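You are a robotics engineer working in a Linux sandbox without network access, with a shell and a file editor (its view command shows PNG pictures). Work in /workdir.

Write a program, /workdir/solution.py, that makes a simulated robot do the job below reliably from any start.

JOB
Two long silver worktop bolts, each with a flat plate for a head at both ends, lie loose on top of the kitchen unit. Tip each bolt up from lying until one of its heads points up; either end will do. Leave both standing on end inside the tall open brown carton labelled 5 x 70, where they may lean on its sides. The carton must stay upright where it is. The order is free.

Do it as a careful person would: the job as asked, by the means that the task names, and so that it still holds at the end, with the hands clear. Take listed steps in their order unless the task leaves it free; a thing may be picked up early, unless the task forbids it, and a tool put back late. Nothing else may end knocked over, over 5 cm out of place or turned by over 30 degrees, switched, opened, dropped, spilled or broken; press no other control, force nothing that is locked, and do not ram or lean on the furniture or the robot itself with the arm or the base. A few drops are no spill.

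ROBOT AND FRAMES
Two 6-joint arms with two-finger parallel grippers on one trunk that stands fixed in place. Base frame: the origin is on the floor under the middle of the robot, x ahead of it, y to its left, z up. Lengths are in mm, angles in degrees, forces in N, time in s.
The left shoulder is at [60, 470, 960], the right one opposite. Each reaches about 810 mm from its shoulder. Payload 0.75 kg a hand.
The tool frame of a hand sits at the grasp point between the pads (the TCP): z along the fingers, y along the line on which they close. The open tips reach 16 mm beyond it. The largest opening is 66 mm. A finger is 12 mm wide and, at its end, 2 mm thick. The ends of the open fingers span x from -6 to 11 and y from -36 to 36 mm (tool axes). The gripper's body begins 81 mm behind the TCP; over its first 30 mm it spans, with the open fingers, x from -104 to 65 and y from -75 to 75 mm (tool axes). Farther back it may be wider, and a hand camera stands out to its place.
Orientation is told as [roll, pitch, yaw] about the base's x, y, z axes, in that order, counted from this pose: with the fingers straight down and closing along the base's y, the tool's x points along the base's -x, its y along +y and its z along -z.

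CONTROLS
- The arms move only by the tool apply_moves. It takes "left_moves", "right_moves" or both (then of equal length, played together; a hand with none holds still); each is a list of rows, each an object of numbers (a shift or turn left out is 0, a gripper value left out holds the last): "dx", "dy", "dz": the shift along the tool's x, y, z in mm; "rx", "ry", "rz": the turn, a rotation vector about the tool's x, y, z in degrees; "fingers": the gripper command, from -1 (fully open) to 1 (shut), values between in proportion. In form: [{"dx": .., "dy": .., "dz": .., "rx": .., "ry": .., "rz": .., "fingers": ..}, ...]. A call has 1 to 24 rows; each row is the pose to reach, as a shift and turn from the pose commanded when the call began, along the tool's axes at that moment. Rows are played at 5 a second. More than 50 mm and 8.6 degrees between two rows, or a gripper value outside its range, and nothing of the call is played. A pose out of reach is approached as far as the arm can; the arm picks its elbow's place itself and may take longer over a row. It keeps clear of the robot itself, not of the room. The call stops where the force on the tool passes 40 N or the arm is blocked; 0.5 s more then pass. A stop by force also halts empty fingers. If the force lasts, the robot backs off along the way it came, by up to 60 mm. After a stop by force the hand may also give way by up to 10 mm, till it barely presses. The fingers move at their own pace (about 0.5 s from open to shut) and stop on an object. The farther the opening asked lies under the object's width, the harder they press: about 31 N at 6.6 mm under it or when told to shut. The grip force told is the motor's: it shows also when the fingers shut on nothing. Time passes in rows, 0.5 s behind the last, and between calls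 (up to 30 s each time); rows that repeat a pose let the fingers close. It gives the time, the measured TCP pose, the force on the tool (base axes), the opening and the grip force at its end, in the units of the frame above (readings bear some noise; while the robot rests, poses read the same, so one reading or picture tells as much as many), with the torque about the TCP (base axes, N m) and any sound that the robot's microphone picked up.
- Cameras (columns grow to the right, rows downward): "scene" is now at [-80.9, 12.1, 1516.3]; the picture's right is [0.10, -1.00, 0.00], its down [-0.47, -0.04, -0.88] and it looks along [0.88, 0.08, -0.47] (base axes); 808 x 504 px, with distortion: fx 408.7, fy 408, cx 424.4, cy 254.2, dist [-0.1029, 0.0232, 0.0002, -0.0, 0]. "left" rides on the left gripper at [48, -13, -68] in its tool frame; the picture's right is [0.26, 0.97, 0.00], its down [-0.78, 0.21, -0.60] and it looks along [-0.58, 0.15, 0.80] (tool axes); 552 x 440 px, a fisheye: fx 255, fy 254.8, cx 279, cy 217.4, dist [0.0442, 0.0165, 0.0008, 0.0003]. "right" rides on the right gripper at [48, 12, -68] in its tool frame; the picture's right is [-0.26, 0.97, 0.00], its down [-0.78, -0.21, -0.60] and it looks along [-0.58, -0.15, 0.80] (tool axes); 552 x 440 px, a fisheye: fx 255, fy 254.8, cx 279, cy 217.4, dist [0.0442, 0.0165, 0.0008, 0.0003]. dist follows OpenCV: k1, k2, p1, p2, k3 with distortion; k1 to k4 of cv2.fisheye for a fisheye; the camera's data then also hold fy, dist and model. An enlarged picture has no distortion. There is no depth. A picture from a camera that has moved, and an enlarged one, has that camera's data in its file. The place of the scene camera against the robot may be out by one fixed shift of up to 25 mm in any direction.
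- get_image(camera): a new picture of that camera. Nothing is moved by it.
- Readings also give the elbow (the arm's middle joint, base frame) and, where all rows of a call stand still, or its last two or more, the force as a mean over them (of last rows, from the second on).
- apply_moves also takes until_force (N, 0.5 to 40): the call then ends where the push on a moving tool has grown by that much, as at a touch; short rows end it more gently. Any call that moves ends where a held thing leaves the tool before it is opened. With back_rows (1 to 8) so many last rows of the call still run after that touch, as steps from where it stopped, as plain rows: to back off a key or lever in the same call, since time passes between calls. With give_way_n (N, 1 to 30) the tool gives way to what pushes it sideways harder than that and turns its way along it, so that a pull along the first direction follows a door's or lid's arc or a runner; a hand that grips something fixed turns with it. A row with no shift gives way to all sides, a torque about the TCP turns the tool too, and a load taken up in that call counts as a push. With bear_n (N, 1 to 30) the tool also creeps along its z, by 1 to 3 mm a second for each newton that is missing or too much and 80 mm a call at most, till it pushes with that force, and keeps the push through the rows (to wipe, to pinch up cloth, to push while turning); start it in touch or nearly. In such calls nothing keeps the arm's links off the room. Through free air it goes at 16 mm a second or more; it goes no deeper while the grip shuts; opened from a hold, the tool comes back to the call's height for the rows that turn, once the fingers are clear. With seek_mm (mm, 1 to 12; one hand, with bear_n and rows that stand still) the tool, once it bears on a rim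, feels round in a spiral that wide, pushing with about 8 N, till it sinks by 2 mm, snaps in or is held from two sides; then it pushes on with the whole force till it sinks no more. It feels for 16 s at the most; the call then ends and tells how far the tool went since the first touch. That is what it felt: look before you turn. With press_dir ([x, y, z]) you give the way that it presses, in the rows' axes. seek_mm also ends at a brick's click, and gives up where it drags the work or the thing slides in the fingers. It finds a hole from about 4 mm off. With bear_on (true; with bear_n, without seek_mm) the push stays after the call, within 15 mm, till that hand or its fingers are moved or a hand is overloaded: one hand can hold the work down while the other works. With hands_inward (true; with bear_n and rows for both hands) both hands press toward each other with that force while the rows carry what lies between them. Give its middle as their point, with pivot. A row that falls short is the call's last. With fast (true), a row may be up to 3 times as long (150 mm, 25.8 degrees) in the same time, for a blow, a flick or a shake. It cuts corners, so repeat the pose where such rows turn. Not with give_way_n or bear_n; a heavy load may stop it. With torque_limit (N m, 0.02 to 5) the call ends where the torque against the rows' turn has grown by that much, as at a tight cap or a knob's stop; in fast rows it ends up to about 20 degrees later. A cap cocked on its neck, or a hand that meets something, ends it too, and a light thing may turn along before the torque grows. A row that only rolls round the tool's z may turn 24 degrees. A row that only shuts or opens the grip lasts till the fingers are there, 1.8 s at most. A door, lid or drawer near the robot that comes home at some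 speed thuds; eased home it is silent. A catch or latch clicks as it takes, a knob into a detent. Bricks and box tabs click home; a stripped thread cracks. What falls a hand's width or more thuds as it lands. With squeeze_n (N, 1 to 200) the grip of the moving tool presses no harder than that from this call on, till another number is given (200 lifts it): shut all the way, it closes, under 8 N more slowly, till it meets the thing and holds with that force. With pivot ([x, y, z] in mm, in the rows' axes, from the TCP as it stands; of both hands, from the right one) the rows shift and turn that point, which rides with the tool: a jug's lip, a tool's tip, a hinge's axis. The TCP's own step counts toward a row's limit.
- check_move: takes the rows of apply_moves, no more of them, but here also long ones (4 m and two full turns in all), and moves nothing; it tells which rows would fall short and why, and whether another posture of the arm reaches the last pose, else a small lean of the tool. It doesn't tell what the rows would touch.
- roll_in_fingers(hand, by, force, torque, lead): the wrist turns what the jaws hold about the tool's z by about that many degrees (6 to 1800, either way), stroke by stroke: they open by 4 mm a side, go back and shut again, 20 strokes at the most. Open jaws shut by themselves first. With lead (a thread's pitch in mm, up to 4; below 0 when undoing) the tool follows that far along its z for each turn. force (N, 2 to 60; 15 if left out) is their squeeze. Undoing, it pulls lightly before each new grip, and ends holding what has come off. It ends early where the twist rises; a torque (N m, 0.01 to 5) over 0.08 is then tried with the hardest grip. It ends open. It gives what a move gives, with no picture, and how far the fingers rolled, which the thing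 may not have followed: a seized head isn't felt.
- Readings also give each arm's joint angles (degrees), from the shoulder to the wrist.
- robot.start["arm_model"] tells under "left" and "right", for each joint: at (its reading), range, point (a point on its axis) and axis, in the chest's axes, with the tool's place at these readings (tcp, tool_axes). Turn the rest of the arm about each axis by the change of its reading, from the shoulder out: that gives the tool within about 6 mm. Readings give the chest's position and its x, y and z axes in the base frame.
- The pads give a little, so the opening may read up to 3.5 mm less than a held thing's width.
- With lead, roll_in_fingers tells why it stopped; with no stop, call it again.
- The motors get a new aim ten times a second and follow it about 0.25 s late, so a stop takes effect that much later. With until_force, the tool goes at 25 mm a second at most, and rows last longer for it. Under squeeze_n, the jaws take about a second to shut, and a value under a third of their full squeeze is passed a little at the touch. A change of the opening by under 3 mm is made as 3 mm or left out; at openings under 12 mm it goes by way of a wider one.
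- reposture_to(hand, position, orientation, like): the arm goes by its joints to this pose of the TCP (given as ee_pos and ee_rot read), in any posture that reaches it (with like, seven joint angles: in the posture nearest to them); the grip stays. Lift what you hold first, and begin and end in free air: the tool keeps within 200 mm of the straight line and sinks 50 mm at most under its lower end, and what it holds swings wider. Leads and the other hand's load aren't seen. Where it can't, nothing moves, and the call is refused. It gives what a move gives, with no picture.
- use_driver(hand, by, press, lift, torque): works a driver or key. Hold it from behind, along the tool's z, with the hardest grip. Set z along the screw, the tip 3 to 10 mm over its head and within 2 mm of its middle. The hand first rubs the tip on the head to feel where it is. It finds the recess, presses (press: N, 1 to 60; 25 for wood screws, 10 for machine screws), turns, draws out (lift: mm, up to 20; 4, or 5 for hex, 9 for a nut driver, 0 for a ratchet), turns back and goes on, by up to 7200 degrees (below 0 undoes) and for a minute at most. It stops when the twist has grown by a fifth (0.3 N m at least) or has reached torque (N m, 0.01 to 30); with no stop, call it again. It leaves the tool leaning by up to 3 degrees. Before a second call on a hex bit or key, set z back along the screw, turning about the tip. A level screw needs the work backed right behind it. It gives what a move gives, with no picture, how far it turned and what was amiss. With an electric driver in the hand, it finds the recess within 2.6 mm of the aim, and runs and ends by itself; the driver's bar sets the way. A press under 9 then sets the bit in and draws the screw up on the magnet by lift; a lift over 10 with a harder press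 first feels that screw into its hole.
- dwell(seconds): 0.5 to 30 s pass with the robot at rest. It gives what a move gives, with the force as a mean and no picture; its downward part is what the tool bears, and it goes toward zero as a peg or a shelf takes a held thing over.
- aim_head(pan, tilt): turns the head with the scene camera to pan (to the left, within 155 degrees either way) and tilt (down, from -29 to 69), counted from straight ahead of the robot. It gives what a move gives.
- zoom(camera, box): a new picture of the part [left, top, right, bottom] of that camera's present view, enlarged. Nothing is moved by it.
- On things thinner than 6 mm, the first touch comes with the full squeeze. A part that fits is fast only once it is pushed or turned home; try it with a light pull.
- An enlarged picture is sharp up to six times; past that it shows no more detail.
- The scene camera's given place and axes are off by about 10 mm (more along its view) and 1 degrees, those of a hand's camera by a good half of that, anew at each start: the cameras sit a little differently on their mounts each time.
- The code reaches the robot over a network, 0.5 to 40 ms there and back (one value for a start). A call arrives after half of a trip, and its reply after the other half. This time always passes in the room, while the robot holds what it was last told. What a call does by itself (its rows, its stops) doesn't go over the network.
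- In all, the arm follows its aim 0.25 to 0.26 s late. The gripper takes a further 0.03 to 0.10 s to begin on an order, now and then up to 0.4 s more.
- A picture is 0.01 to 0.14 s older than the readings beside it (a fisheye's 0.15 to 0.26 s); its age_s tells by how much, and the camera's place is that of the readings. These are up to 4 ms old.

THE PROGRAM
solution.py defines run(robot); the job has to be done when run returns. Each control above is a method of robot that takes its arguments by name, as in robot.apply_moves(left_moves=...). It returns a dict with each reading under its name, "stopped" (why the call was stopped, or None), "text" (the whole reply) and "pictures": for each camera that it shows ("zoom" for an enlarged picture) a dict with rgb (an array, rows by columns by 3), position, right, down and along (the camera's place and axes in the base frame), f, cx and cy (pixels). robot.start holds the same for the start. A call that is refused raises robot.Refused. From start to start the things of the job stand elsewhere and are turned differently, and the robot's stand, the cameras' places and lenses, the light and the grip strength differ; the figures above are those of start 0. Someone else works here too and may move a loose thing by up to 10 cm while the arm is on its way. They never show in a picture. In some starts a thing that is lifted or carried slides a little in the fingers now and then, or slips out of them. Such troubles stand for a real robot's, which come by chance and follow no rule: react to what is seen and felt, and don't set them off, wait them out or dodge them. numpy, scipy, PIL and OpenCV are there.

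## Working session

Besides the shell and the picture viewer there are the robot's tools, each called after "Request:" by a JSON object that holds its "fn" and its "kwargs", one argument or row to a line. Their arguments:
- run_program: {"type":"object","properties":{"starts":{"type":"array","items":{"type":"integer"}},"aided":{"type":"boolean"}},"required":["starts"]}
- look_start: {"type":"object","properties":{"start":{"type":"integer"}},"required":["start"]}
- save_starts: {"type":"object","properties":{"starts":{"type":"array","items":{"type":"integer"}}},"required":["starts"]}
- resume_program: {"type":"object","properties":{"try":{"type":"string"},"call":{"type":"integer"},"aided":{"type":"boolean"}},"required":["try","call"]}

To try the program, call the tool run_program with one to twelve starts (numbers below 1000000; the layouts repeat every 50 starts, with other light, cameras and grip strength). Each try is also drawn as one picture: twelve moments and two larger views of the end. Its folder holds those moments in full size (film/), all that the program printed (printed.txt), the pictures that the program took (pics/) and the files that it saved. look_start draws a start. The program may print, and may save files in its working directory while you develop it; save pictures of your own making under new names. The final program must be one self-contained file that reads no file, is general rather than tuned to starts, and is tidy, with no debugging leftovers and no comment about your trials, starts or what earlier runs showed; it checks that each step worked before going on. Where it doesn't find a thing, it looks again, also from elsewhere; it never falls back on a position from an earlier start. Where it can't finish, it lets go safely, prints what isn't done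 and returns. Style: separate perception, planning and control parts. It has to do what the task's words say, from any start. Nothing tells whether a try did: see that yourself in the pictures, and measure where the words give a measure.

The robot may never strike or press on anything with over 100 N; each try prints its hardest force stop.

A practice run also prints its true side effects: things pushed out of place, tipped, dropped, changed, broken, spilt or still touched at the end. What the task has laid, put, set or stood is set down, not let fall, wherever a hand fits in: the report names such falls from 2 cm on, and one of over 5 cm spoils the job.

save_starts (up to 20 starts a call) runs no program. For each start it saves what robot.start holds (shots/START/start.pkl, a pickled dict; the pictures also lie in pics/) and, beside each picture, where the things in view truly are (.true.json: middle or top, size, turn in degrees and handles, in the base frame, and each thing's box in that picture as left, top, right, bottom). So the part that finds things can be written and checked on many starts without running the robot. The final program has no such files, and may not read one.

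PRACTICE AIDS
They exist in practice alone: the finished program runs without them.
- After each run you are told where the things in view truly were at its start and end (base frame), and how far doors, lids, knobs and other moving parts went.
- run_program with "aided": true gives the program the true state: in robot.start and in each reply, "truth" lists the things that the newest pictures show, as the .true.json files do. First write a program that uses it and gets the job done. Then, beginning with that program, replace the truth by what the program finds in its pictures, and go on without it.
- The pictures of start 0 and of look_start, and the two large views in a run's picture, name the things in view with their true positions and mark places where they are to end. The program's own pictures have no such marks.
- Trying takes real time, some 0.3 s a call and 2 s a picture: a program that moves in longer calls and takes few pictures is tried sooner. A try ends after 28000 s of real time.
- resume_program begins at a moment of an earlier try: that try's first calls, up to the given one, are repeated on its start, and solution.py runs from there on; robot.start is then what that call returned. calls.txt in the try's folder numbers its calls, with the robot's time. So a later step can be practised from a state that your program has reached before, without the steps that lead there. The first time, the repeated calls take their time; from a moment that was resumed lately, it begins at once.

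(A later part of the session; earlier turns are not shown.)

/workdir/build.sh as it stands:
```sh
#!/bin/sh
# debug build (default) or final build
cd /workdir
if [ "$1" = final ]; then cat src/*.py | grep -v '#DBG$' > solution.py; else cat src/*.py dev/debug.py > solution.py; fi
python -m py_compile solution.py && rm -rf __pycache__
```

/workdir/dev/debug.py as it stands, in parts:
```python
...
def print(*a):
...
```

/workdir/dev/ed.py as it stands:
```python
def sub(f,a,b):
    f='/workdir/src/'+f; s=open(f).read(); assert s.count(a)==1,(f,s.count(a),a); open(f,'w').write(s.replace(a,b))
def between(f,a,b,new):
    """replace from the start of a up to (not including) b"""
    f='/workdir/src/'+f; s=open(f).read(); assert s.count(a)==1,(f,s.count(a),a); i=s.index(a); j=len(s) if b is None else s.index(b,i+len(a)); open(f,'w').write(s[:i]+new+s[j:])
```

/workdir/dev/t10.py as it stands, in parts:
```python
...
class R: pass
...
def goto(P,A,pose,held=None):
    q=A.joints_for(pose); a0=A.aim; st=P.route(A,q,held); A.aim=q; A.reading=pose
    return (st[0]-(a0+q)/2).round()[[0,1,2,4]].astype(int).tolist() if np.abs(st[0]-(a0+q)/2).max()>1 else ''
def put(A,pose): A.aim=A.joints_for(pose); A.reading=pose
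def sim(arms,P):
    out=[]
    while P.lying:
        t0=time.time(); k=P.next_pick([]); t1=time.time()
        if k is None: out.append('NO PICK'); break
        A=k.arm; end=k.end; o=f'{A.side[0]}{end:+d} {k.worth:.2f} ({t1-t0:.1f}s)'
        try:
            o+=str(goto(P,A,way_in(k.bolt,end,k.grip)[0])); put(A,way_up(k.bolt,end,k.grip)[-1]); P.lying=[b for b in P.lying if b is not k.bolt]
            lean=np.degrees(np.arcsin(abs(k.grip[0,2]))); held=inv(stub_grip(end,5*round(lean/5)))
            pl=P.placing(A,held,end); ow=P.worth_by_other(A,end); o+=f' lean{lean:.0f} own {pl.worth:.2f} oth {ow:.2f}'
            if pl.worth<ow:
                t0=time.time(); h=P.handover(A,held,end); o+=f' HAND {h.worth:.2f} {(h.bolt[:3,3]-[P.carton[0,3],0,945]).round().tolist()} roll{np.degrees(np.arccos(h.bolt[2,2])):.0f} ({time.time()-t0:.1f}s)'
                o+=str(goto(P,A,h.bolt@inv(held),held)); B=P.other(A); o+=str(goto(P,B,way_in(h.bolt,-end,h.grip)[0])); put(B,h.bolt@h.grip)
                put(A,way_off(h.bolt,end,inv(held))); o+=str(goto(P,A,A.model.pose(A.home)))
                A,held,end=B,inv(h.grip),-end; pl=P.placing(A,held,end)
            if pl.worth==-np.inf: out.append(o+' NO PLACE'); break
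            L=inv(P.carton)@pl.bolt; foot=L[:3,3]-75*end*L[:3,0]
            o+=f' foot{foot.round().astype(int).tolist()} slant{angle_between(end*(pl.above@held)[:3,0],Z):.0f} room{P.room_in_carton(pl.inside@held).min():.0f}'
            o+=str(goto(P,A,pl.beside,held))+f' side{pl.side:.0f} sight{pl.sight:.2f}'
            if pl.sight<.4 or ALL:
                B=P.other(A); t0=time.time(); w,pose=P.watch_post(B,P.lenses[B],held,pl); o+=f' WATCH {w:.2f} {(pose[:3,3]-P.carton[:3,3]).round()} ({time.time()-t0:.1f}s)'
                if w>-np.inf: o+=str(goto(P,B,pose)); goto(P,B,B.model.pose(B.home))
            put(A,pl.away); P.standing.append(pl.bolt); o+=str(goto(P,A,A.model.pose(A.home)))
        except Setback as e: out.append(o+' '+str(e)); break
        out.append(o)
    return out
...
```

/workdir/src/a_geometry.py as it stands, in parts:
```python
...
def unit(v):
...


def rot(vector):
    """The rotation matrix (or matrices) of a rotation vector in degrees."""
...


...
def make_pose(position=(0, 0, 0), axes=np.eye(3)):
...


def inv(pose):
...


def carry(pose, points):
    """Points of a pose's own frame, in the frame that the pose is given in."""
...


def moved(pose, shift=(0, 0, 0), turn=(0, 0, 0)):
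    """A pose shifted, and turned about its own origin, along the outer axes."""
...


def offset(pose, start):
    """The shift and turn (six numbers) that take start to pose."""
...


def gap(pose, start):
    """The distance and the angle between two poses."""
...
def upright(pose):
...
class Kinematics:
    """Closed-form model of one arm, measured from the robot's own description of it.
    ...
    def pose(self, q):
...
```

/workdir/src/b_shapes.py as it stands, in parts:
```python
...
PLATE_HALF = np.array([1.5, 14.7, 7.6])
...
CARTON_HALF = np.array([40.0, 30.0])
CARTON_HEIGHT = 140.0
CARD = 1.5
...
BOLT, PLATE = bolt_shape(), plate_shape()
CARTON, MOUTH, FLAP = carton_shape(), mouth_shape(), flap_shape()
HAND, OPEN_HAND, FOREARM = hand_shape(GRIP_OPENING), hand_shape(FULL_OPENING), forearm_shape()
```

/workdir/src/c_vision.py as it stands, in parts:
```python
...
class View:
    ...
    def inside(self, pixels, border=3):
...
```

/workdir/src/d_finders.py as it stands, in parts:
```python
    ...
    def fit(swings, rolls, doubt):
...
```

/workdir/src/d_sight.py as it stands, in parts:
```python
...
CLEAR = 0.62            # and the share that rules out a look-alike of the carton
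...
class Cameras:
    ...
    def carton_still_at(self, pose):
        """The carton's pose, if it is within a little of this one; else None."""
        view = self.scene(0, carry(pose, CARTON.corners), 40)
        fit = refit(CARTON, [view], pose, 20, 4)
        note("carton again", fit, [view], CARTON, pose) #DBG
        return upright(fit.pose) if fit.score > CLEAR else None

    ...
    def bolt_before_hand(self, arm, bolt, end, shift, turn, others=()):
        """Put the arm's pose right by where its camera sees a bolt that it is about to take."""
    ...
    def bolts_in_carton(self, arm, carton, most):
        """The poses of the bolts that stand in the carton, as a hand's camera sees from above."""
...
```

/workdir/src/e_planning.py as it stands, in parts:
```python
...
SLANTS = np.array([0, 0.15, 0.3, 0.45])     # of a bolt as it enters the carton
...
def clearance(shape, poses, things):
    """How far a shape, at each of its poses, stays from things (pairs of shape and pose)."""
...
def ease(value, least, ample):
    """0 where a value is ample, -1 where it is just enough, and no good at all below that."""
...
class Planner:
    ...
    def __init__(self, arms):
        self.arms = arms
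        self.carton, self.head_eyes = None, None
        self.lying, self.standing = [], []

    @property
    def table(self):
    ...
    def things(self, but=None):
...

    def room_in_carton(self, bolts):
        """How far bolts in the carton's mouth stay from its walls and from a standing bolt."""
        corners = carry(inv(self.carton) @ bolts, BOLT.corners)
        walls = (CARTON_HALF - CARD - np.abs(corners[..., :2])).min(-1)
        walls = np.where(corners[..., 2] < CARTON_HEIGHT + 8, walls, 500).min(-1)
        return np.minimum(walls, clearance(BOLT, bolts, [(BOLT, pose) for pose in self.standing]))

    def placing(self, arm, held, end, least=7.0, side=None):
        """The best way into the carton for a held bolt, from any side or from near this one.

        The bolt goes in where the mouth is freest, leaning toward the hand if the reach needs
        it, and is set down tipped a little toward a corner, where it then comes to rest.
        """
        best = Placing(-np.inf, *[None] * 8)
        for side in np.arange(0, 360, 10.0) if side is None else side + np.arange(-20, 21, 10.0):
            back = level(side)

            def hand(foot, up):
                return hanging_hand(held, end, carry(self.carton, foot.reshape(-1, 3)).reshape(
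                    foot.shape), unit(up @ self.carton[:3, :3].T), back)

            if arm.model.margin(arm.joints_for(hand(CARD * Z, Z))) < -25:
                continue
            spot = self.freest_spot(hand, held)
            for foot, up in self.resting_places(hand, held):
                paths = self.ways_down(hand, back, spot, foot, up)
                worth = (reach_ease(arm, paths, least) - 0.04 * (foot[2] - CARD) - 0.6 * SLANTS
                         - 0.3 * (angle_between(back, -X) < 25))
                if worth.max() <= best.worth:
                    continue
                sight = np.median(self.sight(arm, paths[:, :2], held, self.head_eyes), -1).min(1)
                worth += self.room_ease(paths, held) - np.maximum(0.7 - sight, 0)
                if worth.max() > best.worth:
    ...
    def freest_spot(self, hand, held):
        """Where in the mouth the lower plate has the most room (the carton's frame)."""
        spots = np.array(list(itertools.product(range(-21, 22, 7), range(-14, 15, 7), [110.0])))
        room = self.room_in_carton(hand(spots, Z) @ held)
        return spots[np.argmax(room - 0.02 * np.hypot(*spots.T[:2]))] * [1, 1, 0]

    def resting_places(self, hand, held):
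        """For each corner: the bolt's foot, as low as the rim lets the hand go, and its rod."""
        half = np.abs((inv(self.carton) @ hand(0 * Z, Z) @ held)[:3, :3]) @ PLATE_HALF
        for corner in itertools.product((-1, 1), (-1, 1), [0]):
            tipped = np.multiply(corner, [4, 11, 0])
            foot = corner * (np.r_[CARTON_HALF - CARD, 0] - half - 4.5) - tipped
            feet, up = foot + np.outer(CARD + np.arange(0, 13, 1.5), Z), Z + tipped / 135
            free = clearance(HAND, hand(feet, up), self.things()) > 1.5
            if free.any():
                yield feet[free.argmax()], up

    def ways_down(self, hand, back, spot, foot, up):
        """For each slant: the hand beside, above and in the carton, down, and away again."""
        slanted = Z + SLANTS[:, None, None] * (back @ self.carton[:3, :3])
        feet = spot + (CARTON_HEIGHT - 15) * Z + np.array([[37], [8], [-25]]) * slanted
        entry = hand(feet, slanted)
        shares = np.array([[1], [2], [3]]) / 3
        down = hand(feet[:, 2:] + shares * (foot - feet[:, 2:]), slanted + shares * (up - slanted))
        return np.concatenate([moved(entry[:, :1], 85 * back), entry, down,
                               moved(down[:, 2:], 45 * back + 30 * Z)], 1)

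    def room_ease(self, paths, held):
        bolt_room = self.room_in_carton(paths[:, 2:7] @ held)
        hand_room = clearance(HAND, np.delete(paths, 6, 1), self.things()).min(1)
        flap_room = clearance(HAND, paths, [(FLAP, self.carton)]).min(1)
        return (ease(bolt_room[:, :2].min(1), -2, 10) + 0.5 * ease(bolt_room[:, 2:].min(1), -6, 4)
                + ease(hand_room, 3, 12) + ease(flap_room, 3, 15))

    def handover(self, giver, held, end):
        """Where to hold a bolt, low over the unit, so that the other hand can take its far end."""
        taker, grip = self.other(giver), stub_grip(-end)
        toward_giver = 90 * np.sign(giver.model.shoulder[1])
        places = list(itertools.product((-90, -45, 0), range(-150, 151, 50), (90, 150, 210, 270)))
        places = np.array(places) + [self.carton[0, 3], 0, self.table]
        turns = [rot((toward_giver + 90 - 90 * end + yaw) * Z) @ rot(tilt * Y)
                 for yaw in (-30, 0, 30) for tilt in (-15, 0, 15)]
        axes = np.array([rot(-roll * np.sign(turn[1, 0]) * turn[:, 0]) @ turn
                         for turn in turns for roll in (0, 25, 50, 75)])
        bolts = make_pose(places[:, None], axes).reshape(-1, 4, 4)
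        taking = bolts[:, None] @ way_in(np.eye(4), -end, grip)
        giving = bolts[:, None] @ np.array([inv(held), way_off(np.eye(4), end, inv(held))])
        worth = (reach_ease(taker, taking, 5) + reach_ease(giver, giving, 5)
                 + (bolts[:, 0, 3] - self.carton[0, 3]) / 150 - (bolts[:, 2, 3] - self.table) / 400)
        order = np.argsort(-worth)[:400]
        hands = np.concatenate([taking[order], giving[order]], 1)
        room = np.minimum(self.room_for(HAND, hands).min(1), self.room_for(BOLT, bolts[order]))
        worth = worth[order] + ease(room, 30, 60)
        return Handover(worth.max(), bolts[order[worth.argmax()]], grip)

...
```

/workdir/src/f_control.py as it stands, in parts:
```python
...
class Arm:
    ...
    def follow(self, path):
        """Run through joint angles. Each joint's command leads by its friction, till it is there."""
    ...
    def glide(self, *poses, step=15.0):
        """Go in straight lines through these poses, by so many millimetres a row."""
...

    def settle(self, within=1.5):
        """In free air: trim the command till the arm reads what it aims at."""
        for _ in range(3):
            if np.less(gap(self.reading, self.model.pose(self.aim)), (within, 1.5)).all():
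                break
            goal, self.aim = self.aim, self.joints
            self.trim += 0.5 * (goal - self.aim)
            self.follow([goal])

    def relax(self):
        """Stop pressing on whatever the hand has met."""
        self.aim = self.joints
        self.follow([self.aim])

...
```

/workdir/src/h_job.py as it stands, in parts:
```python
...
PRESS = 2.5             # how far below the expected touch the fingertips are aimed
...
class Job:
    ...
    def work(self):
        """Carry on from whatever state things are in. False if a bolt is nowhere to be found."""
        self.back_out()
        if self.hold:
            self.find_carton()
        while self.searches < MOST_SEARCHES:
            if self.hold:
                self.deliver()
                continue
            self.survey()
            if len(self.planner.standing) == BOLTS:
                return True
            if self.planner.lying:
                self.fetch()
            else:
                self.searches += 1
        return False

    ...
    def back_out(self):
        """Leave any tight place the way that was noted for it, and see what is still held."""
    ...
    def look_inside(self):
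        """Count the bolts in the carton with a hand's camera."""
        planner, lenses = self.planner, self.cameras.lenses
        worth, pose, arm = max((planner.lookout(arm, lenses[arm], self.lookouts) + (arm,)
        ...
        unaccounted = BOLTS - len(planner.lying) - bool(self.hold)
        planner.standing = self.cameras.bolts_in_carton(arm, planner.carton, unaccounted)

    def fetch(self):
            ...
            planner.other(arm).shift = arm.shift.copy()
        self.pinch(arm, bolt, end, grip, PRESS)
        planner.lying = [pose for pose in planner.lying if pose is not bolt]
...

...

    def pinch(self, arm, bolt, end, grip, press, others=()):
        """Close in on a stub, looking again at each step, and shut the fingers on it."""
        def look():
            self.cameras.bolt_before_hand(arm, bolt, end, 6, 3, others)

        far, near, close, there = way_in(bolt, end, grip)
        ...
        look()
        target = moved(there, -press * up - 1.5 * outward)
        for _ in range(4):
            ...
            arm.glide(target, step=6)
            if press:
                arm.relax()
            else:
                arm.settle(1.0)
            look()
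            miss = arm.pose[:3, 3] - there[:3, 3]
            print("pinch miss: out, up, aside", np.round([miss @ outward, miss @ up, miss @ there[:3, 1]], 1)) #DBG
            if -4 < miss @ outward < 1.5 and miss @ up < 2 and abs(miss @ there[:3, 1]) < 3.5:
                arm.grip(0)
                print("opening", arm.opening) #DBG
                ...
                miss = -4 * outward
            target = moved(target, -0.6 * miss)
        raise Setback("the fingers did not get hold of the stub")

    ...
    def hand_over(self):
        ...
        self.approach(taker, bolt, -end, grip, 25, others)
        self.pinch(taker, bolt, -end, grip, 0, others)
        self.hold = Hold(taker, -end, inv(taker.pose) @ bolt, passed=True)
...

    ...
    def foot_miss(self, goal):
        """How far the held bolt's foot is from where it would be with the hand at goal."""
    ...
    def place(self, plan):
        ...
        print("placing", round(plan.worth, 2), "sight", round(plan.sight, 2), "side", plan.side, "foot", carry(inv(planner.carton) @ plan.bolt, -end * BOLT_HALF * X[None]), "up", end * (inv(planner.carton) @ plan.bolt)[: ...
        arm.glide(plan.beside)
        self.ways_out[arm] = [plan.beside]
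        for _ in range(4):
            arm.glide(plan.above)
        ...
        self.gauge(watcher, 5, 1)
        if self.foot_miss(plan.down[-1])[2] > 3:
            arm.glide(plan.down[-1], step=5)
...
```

View /workdir/dbg/m.png

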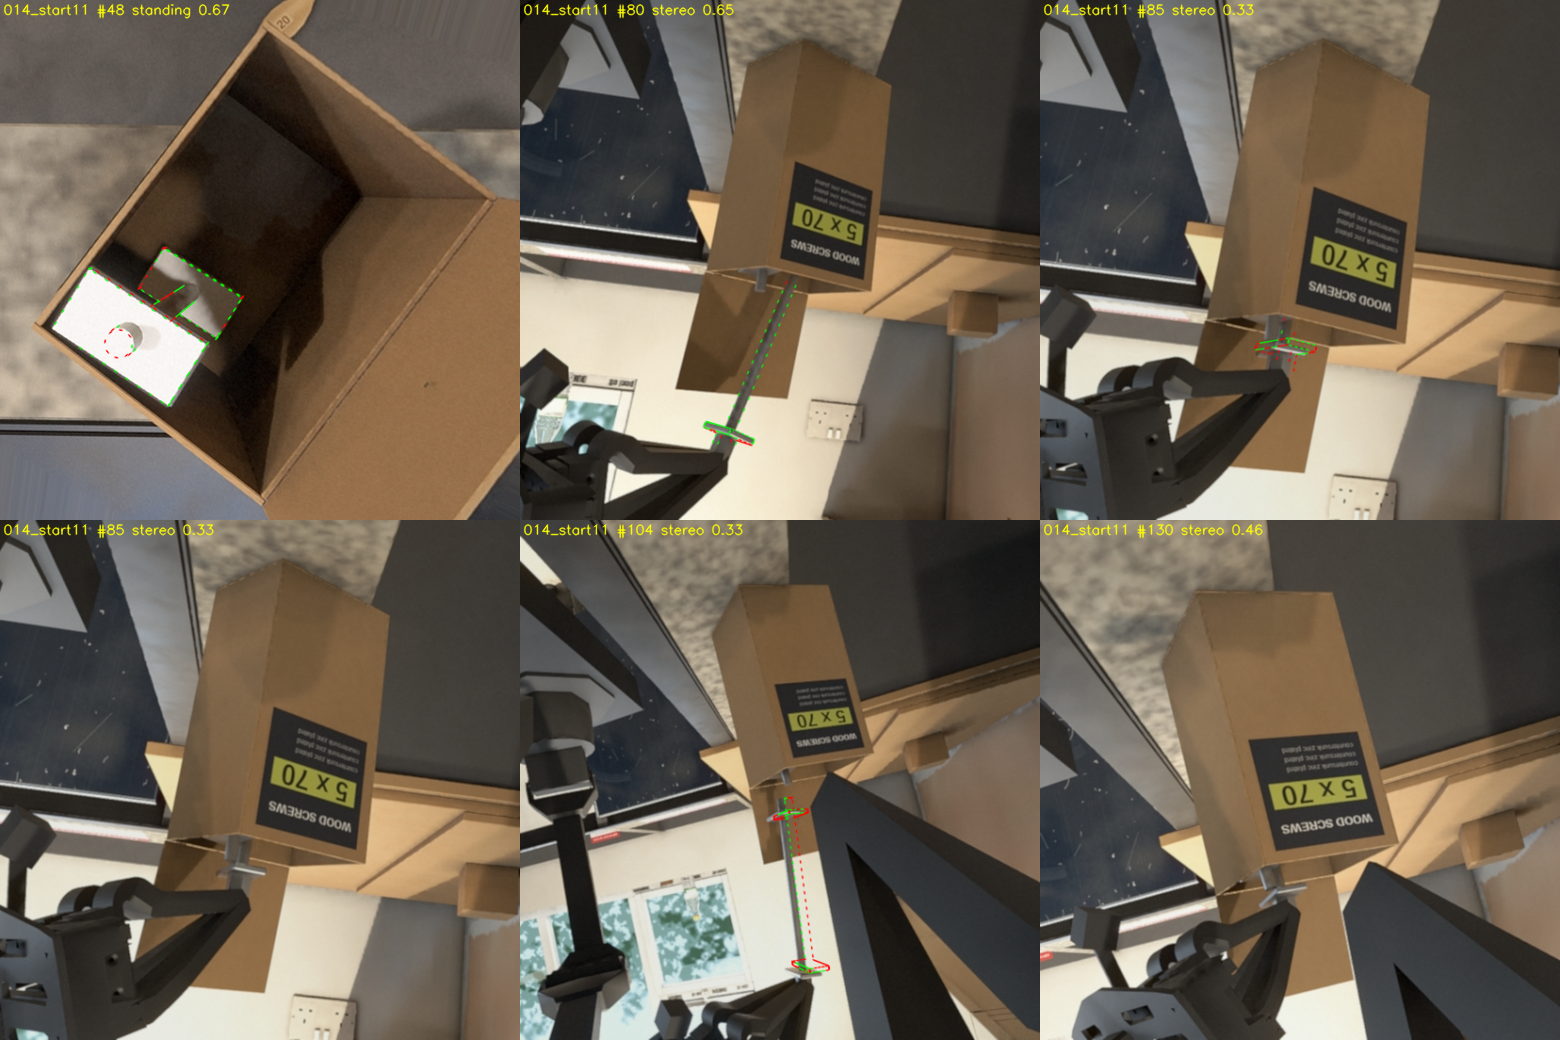

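```bash
cd /workdir && grep -n 'before hand\|pinch\|Setback\|deliver' runs/014_start22/log.txt | sed -n '/deliver left/,$p' | cut -c1-110 | head -34; cd dev; python - <<'E'
from tools import *
L=pickle.load(open('../runs/014_start22/data.pkl','rb'))['log']
st=pickle.load(open('../shots/22/start.pkl','rb')); K={s:Kinematics(st,s) for s in('left','right')}
on=False
for k,(side,path,trim,lead,q) in enumerate(L):
    if 30<k<75: print(k,side,len(path),'aim',path[-1].round(0),'trim',trim,'err',offset(K[side].pose(q),K[side].pose(path[-1]))[:3])
E
```

```text
76:deliver left -1.7 -1.08
79:#50 c149 t206 before hand 0.72 n246 [ 3.2  1.3 10.7  4.   4.3  0.8]
80:#51 c152 t210 before hand 0.66 n220 [-0.2 -7.4  5.6  1.4  0.4  0.7]
81:#52 c158 t216 before hand 0.72 n210 [ 3.1 -5.3  3.5  1.2  0.1  0.4]
82:#53 c164 t223 before hand 0.67 n198 [ 1.8 -2.8  0.   0.5  1.2  0.3]
83:pinch miss: out, up, aside [0.9 2.7 4.5]
84:#54 c168 t227 before hand 0.71 n195 [-0.9  1.8  0.   0.3  0.8  0.3]
85:#55 c174 t233 before hand 0.75 n181 [ 4.3 -4.  -0.3 -0.1  0.1  0.1]
86:pinch miss: out, up, aside [-0.4 -8.2 -4.9]
87:#56 c179 t238 before hand 0.72 n204 [-3.6  4.1 -0.8 -0.9 -0.4  0.5]
88:#57 c185 t245 before hand 0.75 n198 [ 1.5 -1.3 -0.7  0.2  0.  -0. ]
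89:pinch miss: out, up, aside [2.4 4.2 5.6]
90:#58 c191 t251 before hand 0.72 n195 [-1.6  1.9  0.6  0.1 -0.3 -0.3]
91:#59 c197 t258 before hand 0.70 n200 [ 2.2 -3.3  0.  -0.  -0.   0.1]
92:pinch miss: out, up, aside [2.4 1.3 4.2]
93:Setback: the fingers did not get hold of the stub.
95:deliver left -1.69 -1.17
98:#62 c212 t294 before hand 0.71 n310 [ -2.6  -3.  -14.3   6.7   3.8   3.5]
99:#63 c215 t297 before hand 0.64 n222 [-0.4 -9.5  5.3  0.2  0.4  0.2]
100:#64 c220 t302 before hand 0.69 n203 [ 3.3 -5.8  1.1  0.1  0.3 -0. ]
101:#65 c223 t305 before hand 0.74 n200 [ 3.4 -2.6 -1.2 -0.5  0.1 -0.3]
102:pinch miss: out, up, aside [ 2.8 -2.3  4.7]
103:#66 c226 t307 before hand 0.76 n194 [-1.4  3.7 -0.3  0.1  0.   0. ]
104:#67 c230 t311 before hand 0.76 n206 [ 1.5 -2.6 -0.4 -0.2 -0.2 -0.1]
105:pinch miss: out, up, aside [0.6 0.2 1. ]
109:deliver right -0.15 -inf
31 left 1 aim [-20.   7. 104. -26.  67. -87.] trim [-0.01  0.07 -0.06 -0.25 -0.11  0.14] err [ 0.  -0.1  0. ]
32 left 8 aim [-17.   4.  94. -24.  80. -90.] trim [-0.01  0.07 -0.06 -0.25 -0.11  0.14] err [-0.08  0.21 -0.5 ]
33 left 49 aim [-73.  -8. 109.  90.  75. 151.] trim [-0.01  0.07 -0.06 -0.25 -0.11  0.14] err [-1.25 -0.28 -4.62]
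34 left 1 aim [-73.  -8. 109.  90.  75. 151.] trim [ 0.09  0.03 -0.38 -0.2  -0.15  0.02] err [-0.95 -0.88 -1.02]
35 left 1 aim [-73.  -8. 109.  90.  75. 151.] trim [ 0.19 -0.   -0.39 -0.13 -0.18  0.04] err [-1.05 -0.68 -0.02]
36 right 21 aim [ 68.   4.  73. -27.  36. 110.] trim [-0.23 -0.33 -0.14  0.7   0.   -0.15] err [-1.88 -0.07 -1.21]
37 right 6 aim [55. 16. 52.  1. 45. 84.] trim [-0.23 -0.33 -0.14  0.7   0.   -0.15] err [-0.82 -1.96  1.36]
38 right 4 aim [53. 24. 42.  3. 49. 82.] trim [-0.23 -0.33 -0.14  0.7   0.   -0.15] err [-1.43 -0.63  1.67]
39 right 1 aim [53. 24. 42.  3. 49. 82.] trim [-0.28 -0.36  0.18  0.78 -0.43 -0.23] err [-0.73  0.77 -1.93]
40 right 1 aim [53. 24. 42.  3. 49. 82.] trim [-0.32 -0.34  0.01  0.77 -0.37 -0.21] err [-0.03 -1.13  3.07]
41 right 1 aim [53. 24. 42.  3. 49. 82.] trim [-0.3  -0.36  0.32  0.83 -0.6  -0.33] err [-1.03  0.37  1.07]
42 right 5 aim [54. 32. 31.  2. 53. 83.] trim [-0.3  -0.36  0.32  0.83 -0.6  -0.33] err [ 1.08  0.76 -0.64]
43 right 1 aim [54. 32. 31.  2. 53. 83.] trim [-0.2  -0.6   0.68  0.48 -0.73  0.01] err [ 1.98  2.96 -9.74]
44 right 1 aim [54. 32. 31.  2. 53. 83.] trim [-0.24 -0.82  0.26  0.6  -0.44 -0.08] err [ 1.88  0.86 -4.64]
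45 right 1 aim [54. 32. 31.  2. 53. 83.] trim [-0.22 -0.91  0.03  0.69 -0.26 -0.15] err [-1.12  0.16  0.26]
46 right 2 aim [53. 26. 41.  4. 51. 82.] trim [-0.22 -0.91  0.03  0.69 -0.26 -0.15] err [ 0.48  1.48 -2.31]
47 right 1 aim [53. 26. 41.  4. 51. 82.] trim [-0.22 -1.08  0.12  0.63 -0.27 -0.06] err [ 0.58 -0.12 -0.21]
48 right 4 aim [53. 34. 28.  5. 56. 82.] trim [-0.22 -1.08  0.12  0.63 -0.27 -0.06] err [-2.85 -4.01 10.27]
49 right 1 aim [53. 34. 28.  5. 56. 82.] trim [-0.23 -0.53 -0.02  0.67 -0.28 -0.08] err [-1.15 -1.31  5.47]
50 right 1 aim [53. 34. 28.  5. 56. 82.] trim [-0.24 -0.71  0.84  0.74 -0.86 -0.11] err [-0.55  0.69 -0.83]
51 right 1 aim [53. 34. 28.  5. 56. 82.] trim [-0.24 -0.87  1.11  0.6  -1.08  0.04] err [ 2.45  2.69 -9.53]
52 right 3 aim [53. 25. 41.  6. 51. 82.] trim [-0.24 -0.87  1.11  0.6  -1.08  0.04] err [ 0.39  2.47 -8.93]
53 right 1 aim [53. 25. 41.  6. 51. 82.] trim [-0.3  -0.92  0.46  0.61 -0.69  0.08] err [ 1.39 -0.33 -2.03]
54 right 1 aim [53. 25. 41.  6. 51. 82.] trim [-0.24 -0.87  0.18  0.57 -0.47 -0.08] err [-0.21 -0.03  0.87]
55 right 3 aim [53. 30. 34.  5. 52. 83.] trim [-0.24 -0.87  0.18  0.57 -0.47 -0.08] err [-1.49 -1.11  5.22]
56 right 1 aim [53. 30. 34.  5. 52. 83.] trim [-0.29 -0.77  0.42  0.69 -0.61 -0.14] err [-0.79 -1.11  1.92]
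57 right 1 aim [53. 30. 34.  5. 52. 83.] trim [-0.28 -0.68  0.48  0.65 -0.76 -0.13] err [ 0.51  0.69 -2.48]
58 right 1 aim [53. 30. 34.  5. 52. 83.] trim [-0.27 -0.69  0.27  0.64 -0.6  -0.18] err [-0.19 -1.01  3.42]
59 right 2 aim [53. 25. 43.  5. 49. 82.] trim [-0.27 -0.69  0.27  0.64 -0.6  -0.18] err [ 1.79  1.34 -4.77]
60 right 1 aim [53. 25. 43.  5. 49. 82.] trim [-0.27 -0.73 -0.16  0.68 -0.13 -0.13] err [-1.31  0.74 -1.07]
61 right 1 aim [53. 25. 43.  5. 49. 82.] trim [-0.27 -0.75 -0.17  0.41 -0.24 -0.04] err [ 0.99 -0.26  1.93]
62 right 1 aim [53. 25. 43.  5. 49. 82.] trim [-0.26 -0.79  0.02  0.57 -0.22 -0.09] err [-0.31 -0.16 -2.17]
63 right 4 aim [53. 31. 34.  4. 52. 83.] trim [-0.26 -0.79  0.02  0.57 -0.22 -0.09] err [-1.46 -1.24  4.1 ]
64 right 1 aim [53. 31. 34.  4. 52. 83.] trim [-0.27 -0.58 -0.05  0.54 -0.19 -0.09] err [-1.06 -2.54  5.4 ]
65 right 1 aim [53. 31. 34.  4. 52. 83.] trim [-0.27 -0.44  0.22  0.68 -0.52 -0.2 ] err [-1.36 -0.84  2.1 ]
66 right 1 aim [53. 31. 34.  4. 52. 83.] trim [-0.29 -0.29  0.17  0.65 -0.58 -0.13] err [ 0.94 -1.04  3.  ]
67 right 10 aim [64. 10. 62. -8. 45. 96.] trim [-0.29 -0.29  0.17  0.65 -0.58 -0.13] err [-0.99  2.31 -5.17]
68 right 21 aim [  0. -19.  91.  -0. 109.  -0.] trim [-0.29 -0.29  0.17  0.65 -0.58 -0.13] err [-3.6  0.9  0.5]
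69 left 55 aim [ -65.   17.   55.   34.   60. -145.] trim [ 0.19 -0.   -0.39 -0.13 -0.18  0.04] err [-1.02 -1.84 -1.97]
70 left 1 aim [ -65.   17.   55.   34.   60. -145.] trim [ 0.32 -0.23 -0.16 -0.2  -0.44 -0.1 ] err [ 0.28 -2.14 -3.97]
71 left 1 aim [ -65.   17.   55.   34.   60. -145.] trim [ 0.36 -0.44 -0.16 -0.24 -0.43 -0.12] err [ 1.18 -1.24 -4.27]
72 left 1 aim [ -65.   17.   55.   34.   60. -145.] trim [ 0.33 -0.63 -0.2  -0.25 -0.42 -0.09] err [-0.22 -1.54 -2.57]
73 right 16 aim [ 65.  -8.  73. -29.  69. 143.] trim [-0.29 -0.29  0.17  0.65 -0.58 -0.13] err [-1.35 -0.    0.56]
74 right 6 aim [ 46. -12.  80.  -6.  62. 125.] trim [-0.29 -0.29  0.17  0.65 -0.58 -0.13] err [-2.34 -0.51  1.67]
```

```bash
cd /workdir/dev && python - <<'E'
from ed import *
sub('e_planning.py','''        self.lying, self.standing = [], []
''','''        self.lying, self.standing = [], []
        self.jams = []          # where a bolt would not go down
''')
between('e_planning.py','    def resting_places(','    def handover(','''    def resting_places(self, hand, held):
        """For places by the long walls: a foot, as low as the rim lets the hand go, and a rod.

        The first bolt goes to a corner, which leaves the most room for the second.
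        """
        half = np.abs((inv(self.carton) @ hand(0 * Z, Z) @ held)[:3, :3]) @ PLATE_HALF
        lengthwise = np.linspace(-1, 1, 5 if self.standing else 2)
        for place in itertools.product(lengthwise, (-1, 1), [0]):
            tipped = np.multiply(place, [4, 11, 0])
            foot = place * (np.r_[CARTON_HALF - CARD, 0] - half - 4.5) - tipped
            feet, up = foot + np.outer(CARD + np.arange(0, 13, 1.5), Z), Z + tipped / 135
            free = clearance(HAND, hand(feet, up), self.things()) > 1.5
            if free.any():
                yield feet[free.argmax()], up

    def ways_down(self, hand, back, spot, foot, up):
        """For each slant: the hand beside, above and in the carton, down, and away again."""
        slanted = Z + SLANTS[:, None, None] * (back @ self.carton[:3, :3])
        feet = spot + (CARTON_HEIGHT - 15) * Z + np.array([[42], [8], [-25]]) * slanted
        entry = hand(feet, slanted)
        shares = np.array([[1], [2], [3]]) / 3
        down = hand(feet[:, 2:] + shares * (foot - feet[:, 2:]), slanted + shares * (up - slanted))
        return np.concatenate([moved(entry[:, :1], 85 * back + 8 * Z), entry, down,
                               moved(down[:, 2:], 45 * back + 30 * Z)], 1)

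    def room_ease(self, paths, held):
        """How easily the hand and its bolt pass the carton and a bolt that stands in it."""
        bolts = paths[:, 1:7] @ held
        walls = self.room_to_walls(bolts)
        hand = clearance(HAND, np.delete(paths, 6, 1), self.things()).min(1)
        flap = clearance(HAND, paths, [(FLAP, self.carton)]).min(1)
        worth = (ease(walls[:, :3].min(1), -2, 10) + 0.5 * ease(walls[:, 3:].min(1), -6, 4)
                 + ease(hand, 3, 12) + ease(flap, 3, 15))
        if self.standing and np.isfinite(worth).any():
            steps = np.linspace(bolts[:, :-1], bolts[:, 1:], 7)     # thin plates slip between few
            worth += 1.5 * ease(self.room_to_standing(steps).min((0, 2)), -4, 8)
        return worth - sum(gap(bolts[0, -1], jam)[0] < 10 for jam in self.jams)

''')
between('e_planning.py','    def room_in_carton(','    def placing(','''    def room_to_walls(self, bolts):
        """How far those parts of bolts that are down in the carton stay from its walls."""
        corners = carry(inv(self.carton) @ bolts, BOLT.corners)
        walls = (CARTON_HALF - CARD - np.abs(corners[..., :2])).min(-1)
        return np.where(corners[..., 2] < CARTON_HEIGHT + 8, walls, 500).min(-1)

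    def room_to_standing(self, bolts):
        return clearance(BOLT, bolts, [(BOLT, pose) for pose in self.standing])

''')
sub('e_planning.py','''        room = self.room_in_carton(hand(spots, Z) @ held)
''','''        bolts = hand(spots + np.linspace(-12, 24, 7)[:, None, None] * Z, Z) @ held
        room = np.minimum(self.room_to_walls(bolts), self.room_to_standing(bolts)).min(0)
''')
between('f_control.py','    def settle(','    def relax(','''    def is_there(self, within):
        return np.less(gap(self.reading, self.model.pose(self.aim)), (within, 1.5)).all()

    def settle(self, within=1.5):
        """Trim the command till the arm reads what it aims at. A trim that fails is forgotten."""
        trim = self.trim
        for _ in range(3):
            if self.is_there(within):
                break
            goal, self.aim = self.aim, self.joints
            self.trim = self.trim + 0.5 * (goal - self.aim)
            self.follow([goal])
        if not self.is_there(3):
            self.trim = trim

''')
sub('d_sight.py','return upright(fit.pose) if fit.score > CLEAR else None','return upright(fit.pose) if fit.score > CLEAR and fit.count > 80 else None')
sub('h_job.py','''        planner.standing = self.cameras.bolts_in_carton(arm, planner.carton, unaccounted)
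''','''        seen = self.cameras.bolts_in_carton(arm, planner.carton, unaccounted)
        if seen or not self.hold:
            planner.standing = seen
''')
sub('h_job.py','''        arm.glide(plan.beside)
''','''        arm.glide(plan.beside)
        arm.settle(3)
''')
sub('h_job.py','''        if self.foot_miss(plan.down[-1])[2] > 3:''','''        if 3 < self.foot_miss(plan.down[-1])[2] < 9:''')
sub('h_job.py','''            self.back_out()
            self.look_inside()
''','''            planner.jams.append(plan.bolt)
            self.back_out()
            self.look_inside()
''')
sub('h_job.py','self.pinch(arm, bolt, end, grip, PRESS)','self.pinch(arm, bolt, end, grip)')
sub('h_job.py','self.pinch(taker, bolt, -end, grip, 0, others)','self.pinch(taker, bolt, -end, grip, others)')
sub('h_job.py','''    def pinch(self, arm, bolt, end, grip, press, others=()):
        """Close in on a stub, looking again at each step, and shut the fingers on it."""
        def look():
            self.cameras.bolt_before_hand(arm, bolt, end, 6, 3, others)
''','''    def pinch(self, arm, bolt, end, grip, giver=()):
        """Close in on a stub, looking again at each step, and shut the fingers on it.

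        The bolt lies on the unit, unless the body of a giving arm is told.
        """
        def look():
            self.cameras.bolt_before_hand(arm, bolt, end, 6, 3, giver)
''')
sub('h_job.py','-press * up','-PRESS * up')
sub('h_job.py','''            if press:
                arm.relax()
            else:
                arm.settle(1.0)
''','''            if giver:
                arm.settle()
            else:
                arm.relax()
''')
sub('h_job.py','''            if -4 < miss @ outward < 1.5 and miss @ up < 2 and abs(miss @ there[:3, 1]) < 3.5:
''','''            if -4 < miss @ outward < 2 and -7 < miss @ up < 2 and abs(miss @ there[:3, 1]) < 4.5:
''')
sub('h_job.py','target = moved(target, -0.6 * miss)','target = moved(target, -0.5 * miss)')
s=open('t10.py').read()
s=s.replace("room{P.room_in_carton(pl.inside@held).min():.0f}","room{P.room_to_walls(pl.inside@held).min():.0f}/{P.room_to_standing(np.linspace(np.vstack([[pl.above],pl.inside,pl.down[:-1]])@held,np.vstack([pl.inside,pl.down])@held,7)).min():.0f}")
s=s.replace("return (st[0]-(a0+q)/2).round()[[0,1,2,4]].astype(int).tolist() if np.abs(st[0]-(a0+q)/2).max()>1 else ''","d=st[0]-(.8*a0+.2*q); return '~' if np.abs(d).max()>1 else ''")
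s=s.replace("P.standing.append(pl.bolt)","P.standing.append(lean_in(P,pl.bolt,end))")
s=s.replace("def sim(","""def lean_in(P,b,end):
    L=inv(P.carton)@b; foot=L[:3,3]-75*end*L[:3,0]; foot[2]=1.5; up=end*L[:3,0]; half=np.abs(L[:3,:3])@PLATE_HALF
    top=np.r_[np.sign(up[:2])*(CARTON_HALF-CARD-half[:2]),135]; new=unit(top-foot); R=rot(np.degrees(np.cross(up,new)))
    return P.carton@make_pose(foot+75*new,R@L[:3,:3])
def sim(""")
open('t10.py','w').write(s)
E
export OMP_NUM_THREADS=1 OPENBLAS_NUM_THREADS=1
(timeout 570 python t10.py $(seq 0 14) > ../dbg/a.txt 2>&1 &  timeout 570 python t10.py $(seq 15 29) > ../dbg/b.txt 2>&1; wait); cat ../dbg/a.txt ../dbg/b.txt | sed 's/ lean25//; s/ slant0//; s/   */ /' | cut -c1-170 | paste - - - | tr '\t' '|'
```

```text
0 [490. 13.] 133| l-1 -0.51 (2.1s) own -0.15 oth -inf foot[-17, 4, 3] slant9 room12/500~ side110 sight0.80| r-1 -1.15 (2.8s) own -inf oth -1.15 HAND -0.81 [0.0, -50.0, 270.0] roll76 (0.3s)~ foot[10, 3, 3] slant9 room11/9~ side120 sight0.87
1 [ 394. -149.] -75| r+1 -0.06 (2.4s) own -0.06 oth -1.28 foot[14, 3, 3] room13/500~ side240 sight0.87| l+1 -0.24 (3.3s) own -0.24 oth -1.06 foot[-21, 2, 3] slant17 room9/9 side100 sight0.87
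2 [ 371. -193.] -65| r-1 -0.06 (2.2s) own -0.06 oth -1.50 foot[-15, -4, 3] room20/500~ side210 sight0.80~| l+1 -1.12 (3.5s) own -2.44 oth -1.12 HAND -0.23 [0.0, 50.0, 90.0] roll52 (0.2s)~ foot[19, 3, 5] room12/8~ side280 sight0.93
3 [374. 52.] 159| l-1 -0.06 (2.1s) own -0.06 oth -inf foot[-14, -1, 3] room16/500 side90 sight0.87| r-1 -1.64 (3.2s) own -inf oth -1.23 HAND -0.64 [-45.0, -100.0, 90.0] roll52 (0.1s)~ foot[20, 3, 3] room13/9~ side150 sight0.53~
4 [430. -33.] -69| r-1 -0.06 (2.4s) own -0.06 oth -1.25 foot[15, 3, 3] room12/500~ side250 sight0.87| l+1 -0.25 (3.5s) own -0.25 oth -1.24 foot[-22, 2, 3] slant9 room13/12 side110 sight0.87
5 [ 435. -134.] -127| r-1 -0.17 (2.3s) own -0.17 oth -1.38 foot[-17, 4, 3] slant9 room12/500~ side210 sight0.80~| l-1 -0.73 (3.3s) own -0.73 oth -1.15 foot[14, 1, 3] slant17 room7/6 side110 sight0.80
6 [400. -70.] 115| l-1 -0.15 (1.9s) own -0.15 oth -1.31 foot[-19, 3, 3] slant9 room12/500 side100 sight0.80| r-1 -1.15 (2.5s) own -1.50 oth -1.15 HAND -0.30 [0.0, 150.0, 90.0] roll52 (0.2s)~~ foot[9, 3, 3] slant9 room11/12 side100 sight0.80
7 [478. -1.] 87| r-1 -0.24 (1.8s) own -0.24 oth -1.25 foot[-22, 2, 3] slant17 room13/500 side270 sight0.73| l+1 -0.25 (2.4s) own -0.25 oth -1.28 foot[22, 2, 3] slant17 room13/14~ side90 sight0.73
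8 [412. 22.] -90| l+1 -0.06 (3.6s) own -0.06 oth -1.15 foot[-20, 3, 3] room13/500 side100 sight0.87| r+1 -0.15 (6.6s) own -0.15 oth -1.07 foot[10, 3, 3] slant9 room12/10 side260 sight0.87
9 [ 440. -104.] -111| r+1 -0.14 (2.4s) own -0.14 oth -1.24 foot[22, 2, 3] room14/500 side250 sight0.87| l+1 -0.61 (3.5s) own -0.25 oth -1.31 foot[-16, 4, 3] slant17 room9/12 side100 sight0.87
10 [385. 8.] 44| r+1 -0.06 (2.9s) own -0.06 oth -inf foot[17, 4, 3] room12/500~ side250 sight0.87| l-1 -1.06 (2.6s) own -inf oth -1.06 HAND -0.60 [-45.0, -150.0, 90.0] roll52 (0.2s)~~ foot[-15, 3, 3] room10/10 side260 sight0.87
11 [ 393. -229.] 143| r+1 -1.31 (1.8s) own -1.31 oth -inf foot[21, 3, 3] slant9 room13/500~ side150 sight0.00 WATCH -0.78 [  1. 242. 180.] (0.2s)~| l+1 -3.38 (2.2s) lean15 own -2.06 oth -3.94 foot[14, 3, 6] slant24 room7/-2~ side100 sight0.80
12 [434. 39.] 34| r+1 -0.15 (2.0s) own -0.15 oth -inf foot[15, 3, 3] slant9 room10/500 side250 sight0.87| l+1 -1.15 (2.7s) own -inf oth -1.15 HAND -0.53 [-45.0, -150.0, 90.0] roll52 (0.1s)~~ foot[-15, 3, 3] slant9 room10/8 side250 sight0.87
13 [409. 31.] -63| l+1 -0.11 (2.4s) own -0.11 oth -1.15 foot[17, 4, 3] room12/500~ side140 sight0.67~| r-1 -0.24 (3.2s) own -0.24 oth -1.16 foot[-18, 3, 3] slant17 room11/11~ side280 sight0.87
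14 [417. -35.] 114| r-1 -0.46 (2.0s) own -0.46 oth -1.15 foot[-21, 2, 3] slant24 room13/500 side290 sight0.80| l+1 -0.57 (2.6s) own -0.15 oth -2.12 foot[10, 3, 3] slant9 room12/12 side100 sight0.80
15 [370. 13.] -61| r-1 -0.06 (2.5s) own -0.06 oth -1.15 foot[-15, 3, 3] room12/500~ side260 sight0.87| l+1 -0.41 (3.7s) own -0.41 oth -1.11 foot[18, 3, 7] room12/8~ side140 sight0.53~
16 [441. 49.] -90| l+1 -0.06 (3.3s) own -0.06 oth -1.15 foot[-18, 3, 3] room12/500 side110 sight0.87| r-1 -0.15 (3.0s) own -0.15 oth -1.06 foot[20, 3, 3] slant9 room13/16 side260 sight0.87
17 [ 373. -196.] 179| r-1 -0.74 (1.7s) own -0.74 oth -1.44 foot[22, 2, 3] room14/500~ side180 sight0.40~| l+1 -1.42 (1.8s) own -0.66 oth -1.96 foot[-7, -3, 3] slant24 room10/6 side100 sight0.87
18 [431. 29.] 157| l+1 -0.06 (3.1s) own -0.06 oth -inf foot[-14, 3, 3] room13/500~ side110 sight0.87| r+1 -1.52 (2.8s) own -inf oth -1.21 HAND -0.72 [0.0, -50.0, 270.0] roll76 (0.2s)~ foot[14, 1, 3] room7/5~ side100 sight0.87
19 [435. 51.] -40| r+1 -0.15 (2.4s) own -0.15 oth -1.23 foot[14, -1, 3] slant9 room13/500 side250 sight0.87| l+1 -0.23 (3.1s) own -0.23 oth -1.33 foot[-20, 3, 3] room13/8~ side150 sight0.53~
20 [445. -40.] -103| r-1 -0.06 (3.5s) own -0.06 oth -1.16 foot[21, 3, 3] room13/500 side250 sight0.87| l-1 -0.16 (6.4s) own -0.16 oth -1.09 foot[-16, 3, 3] slant9 room12/10 side110 sight0.87
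21 [427. -43.] -154| r-1 -0.33 (2.2s) own -0.33 oth -1.15 foot[21, 2, 3] slant24 room13/500~ side210 sight0.73~| l-1 -0.51 (2.9s) own -0.15 oth -1.65 foot[-14, -2, 3] slant9 room15/10~ side100 sight0.87
22 [399. 24.] -4| r+1 -0.22 (2.2s) own -0.07 oth -2.20 foot[14, -2, 3] room17/500~ side250 sight0.87| l-1 -1.18 (3.5s) own -1.18 oth -1.93 foot[-21, 2, 3] slant9 room13/12~ side170 sight0.00 WATCH -0.67 [  59. -152.  176.] (0.2s)~
23 [382. -7.] -121| l+1 -0.06 (2.4s) own -0.06 oth -1.18 foot[-15, 3, 3] room12/500~ side100 sight0.87| r-1 -0.15 (3.6s) own -0.15 oth -1.27 foot[18, 3, 3] slant9 room12/8 side220 sight0.73~
24 [ 394. -179.] 30| r+1 -0.06 (2.0s) own -0.06 oth -inf foot[-16, 4, 3] room12/500~ side240 sight0.80| l-1 -1.43 (2.8s) own -inf oth -1.23 HAND -0.25 [0.0, 50.0, 90.0] roll52 (0.2s)~ foot[9, 3, 3] room12/7~ side230 sight0.80
25 [384. 6.] -25| r+1 -0.06 (3.4s) own -0.06 oth -1.36 foot[-14, -2, 3] room17/500 side260 sight0.87| l+1 -1.18 (7.2s) own -1.16 oth -1.17 foot[19, 3, 3] slant9 room11/11~ side170 sight0.00 WATCH -0.73 [-136. -207.  185.] (0.2s)~
26 [409. 25.] 174| l+1 -0.06 (2.0s) own -0.06 oth -2.58 foot[-14, -2, 3] room17/500~ side100 sight0.87| r+1 -1.18 (2.8s) own -1.75 oth -1.18 HAND -0.71 [0.0, -50.0, 270.0] roll76 (0.2s)~ foot[14, -2, 3] room8/5~ side100 sight0.87
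27 [ 440. -179.] -154| r+1 -0.53 (2.1s) own -0.53 oth -2.20 foot[-19, 3, 3] room12/500~ side190 sight0.53~| l-1 -1.28 (3.0s) lean15 own -0.62 oth -1.48 foot[14, -2, 6] slant17 room12/9 side100 sight0.87
28 [509. 8.] -83| r+1 -0.24 (3.4s) own -0.24 oth -1.17 foot[-18, 3, 3] slant17 room10/500~ side260 sight0.87| l+1 -1.68 (6.0s) lean20 own -0.21 oth -1.19 foot[19, 3, 4] slant9 room12/13~ side110 sight0.87
29 [ 375. -152.] 97| r+1 -0.07 (2.1s) own -0.07 oth -1.25 foot[-22, 2, 3] room13/500~ side280 sight0.80| l-1 -0.61 (2.3s) own -0.25 oth -1.13 foot[22, 2, 3] slant17 room13/13~ side100 sight0.73
```

```bash
cd /workdir/dev && python - <<'E'
from ed import *
between('e_planning.py','    def resting_places(','    def ways_down(','''    def resting_places(self, hand, back, held):
        """For places by the long walls: a foot, as low as the rim lets the hand go, and a rod.

        The first bolt goes to a corner, which leaves the most room for the second.
        """
        half = np.abs((inv(self.carton) @ hand(0 * Z, Z) @ held)[:3, :3]) @ PLATE_HALF
        shares, slants = ((-1, -0.5, 0, 0.5, 1), (0, 0.09)) if self.standing else ((-1, 1), [0])
        for *place, slant in itertools.product(shares, (-1, 1), [0], slants):
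            tipped = np.multiply(place, [4, 11, 0])
            foot = place * (np.r_[CARTON_HALF - CARD, 0] - half - 4.5) - tipped
            feet = foot + np.outer(CARD + np.arange(0, 13, 1.5), Z)
            up = Z + tipped / 135 + slant * back @ self.carton[:3, :3]
            free = clearance(HAND, hand(feet, up), self.things()) > 1.5
            if free.any():
                yield feet[free.argmax()], up

''')
sub('e_planning.py','self.resting_places(hand, held)','self.resting_places(hand, back, held)')
sub('e_planning.py','0.5 * ease(walls[:, 3:].min(1), -6, 4)','ease(walls[:, 3:].min(1), -4, 4)')
E
export OMP_NUM_THREADS=1 OPENBLAS_NUM_THREADS=1
(timeout 570 python t10.py 11 5 17 25 > ../dbg/a.txt 2>&1 &  timeout 570 python t10.py 6 18 26 8 27 > ../dbg/b.txt 2>&1; wait); cat ../dbg/a.txt ../dbg/b.txt | sed 's/ lean25//; s/ slant0//; s/   */ /' | cut -c1-170 | paste - - - | tr '\t' '|'; cd ..; ./build.sh
```

```text
11 [ 393. -229.] 143| r+1 -1.31 (1.8s) own -1.31 oth -inf foot[21, 3, 3] slant9 room13/500~ side150 sight0.00 WATCH -0.78 [  1. 242. 180.] (0.2s)~| l+1 -2.79 (4.3s) lean15 own -1.47 oth -3.57 foot[0, 3, 9] slant24 room10/3~ side130 sight0.60
5 [ 435. -134.] -127| r-1 -0.17 (2.4s) own -0.17 oth -1.38 foot[-17, 4, 3] slant9 room12/500~ side210 sight0.80~| l-1 -0.73 (6.2s) own -0.73 oth -1.15 foot[14, 1, 3] slant17 room7/6 side110 sight0.80
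17 [ 373. -196.] 179| r-1 -0.74 (1.7s) own -0.74 oth -1.44 foot[22, 2, 3] room14/500~ side180 sight0.40~| l+1 -1.42 (3.4s) own -0.66 oth -1.96 foot[-7, -3, 3] slant24 room10/6 side100 sight0.87
25 [384. 6.] -25| r+1 -0.06 (3.3s) own -0.06 oth -1.36 foot[-14, -2, 3] room17/500 side260 sight0.87| l+1 -1.18 (13.3s) own -1.16 oth -1.17 foot[19, 3, 3] slant9 room11/11~ side170 sight0.00 WATCH -0.73 [-136. -207.  185.] (0.2s)~
6 [400. -70.] 115| l-1 -0.15 (1.8s) own -0.15 oth -1.31 foot[-19, 3, 3] slant9 room12/500 side100 sight0.80| r-1 -1.15 (4.9s) own -1.50 oth -1.15 HAND -0.30 [0.0, 150.0, 90.0] roll52 (0.2s)~~ foot[9, 3, 3] slant9 room11/12 side100 sight0.80
18 [431. 29.] 157| l+1 -0.06 (3.1s) own -0.06 oth -inf foot[-14, 3, 3] room13/500~ side110 sight0.87| r+1 -1.52 (5.6s) own -inf oth -1.21 HAND -0.72 [0.0, -50.0, 270.0] roll76 (0.2s)~ foot[14, 1, 3] room7/5~ side100 sight0.87
26 [409. 25.] 174| l+1 -0.06 (2.1s) own -0.06 oth -2.58 foot[-14, -2, 3] room17/500~ side100 sight0.87| r+1 -1.18 (5.5s) own -1.75 oth -1.18 HAND -0.71 [0.0, -50.0, 270.0] roll76 (0.2s)~ foot[14, -2, 3] room8/5~ side100 sight0.87
8 [412. 22.] -90| l+1 -0.06 (3.6s) own -0.06 oth -1.15 foot[-20, 3, 3] room13/500 side100 sight0.87| r+1 -0.15 (11.4s) own -0.15 oth -1.07 foot[10, 3, 3] slant9 room12/10 side260 sight0.87
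27 [ 440. -179.] -154| r+1 -0.53 (2.4s) own -0.53 oth -2.20 foot[-19, 3, 3] room12/500~ side190 sight0.53~| l-1 -1.28 (5.9s) lean15 own -0.62 oth -1.48 foot[14, -2, 6] slant17 room12/9 side100 sight0.87
```

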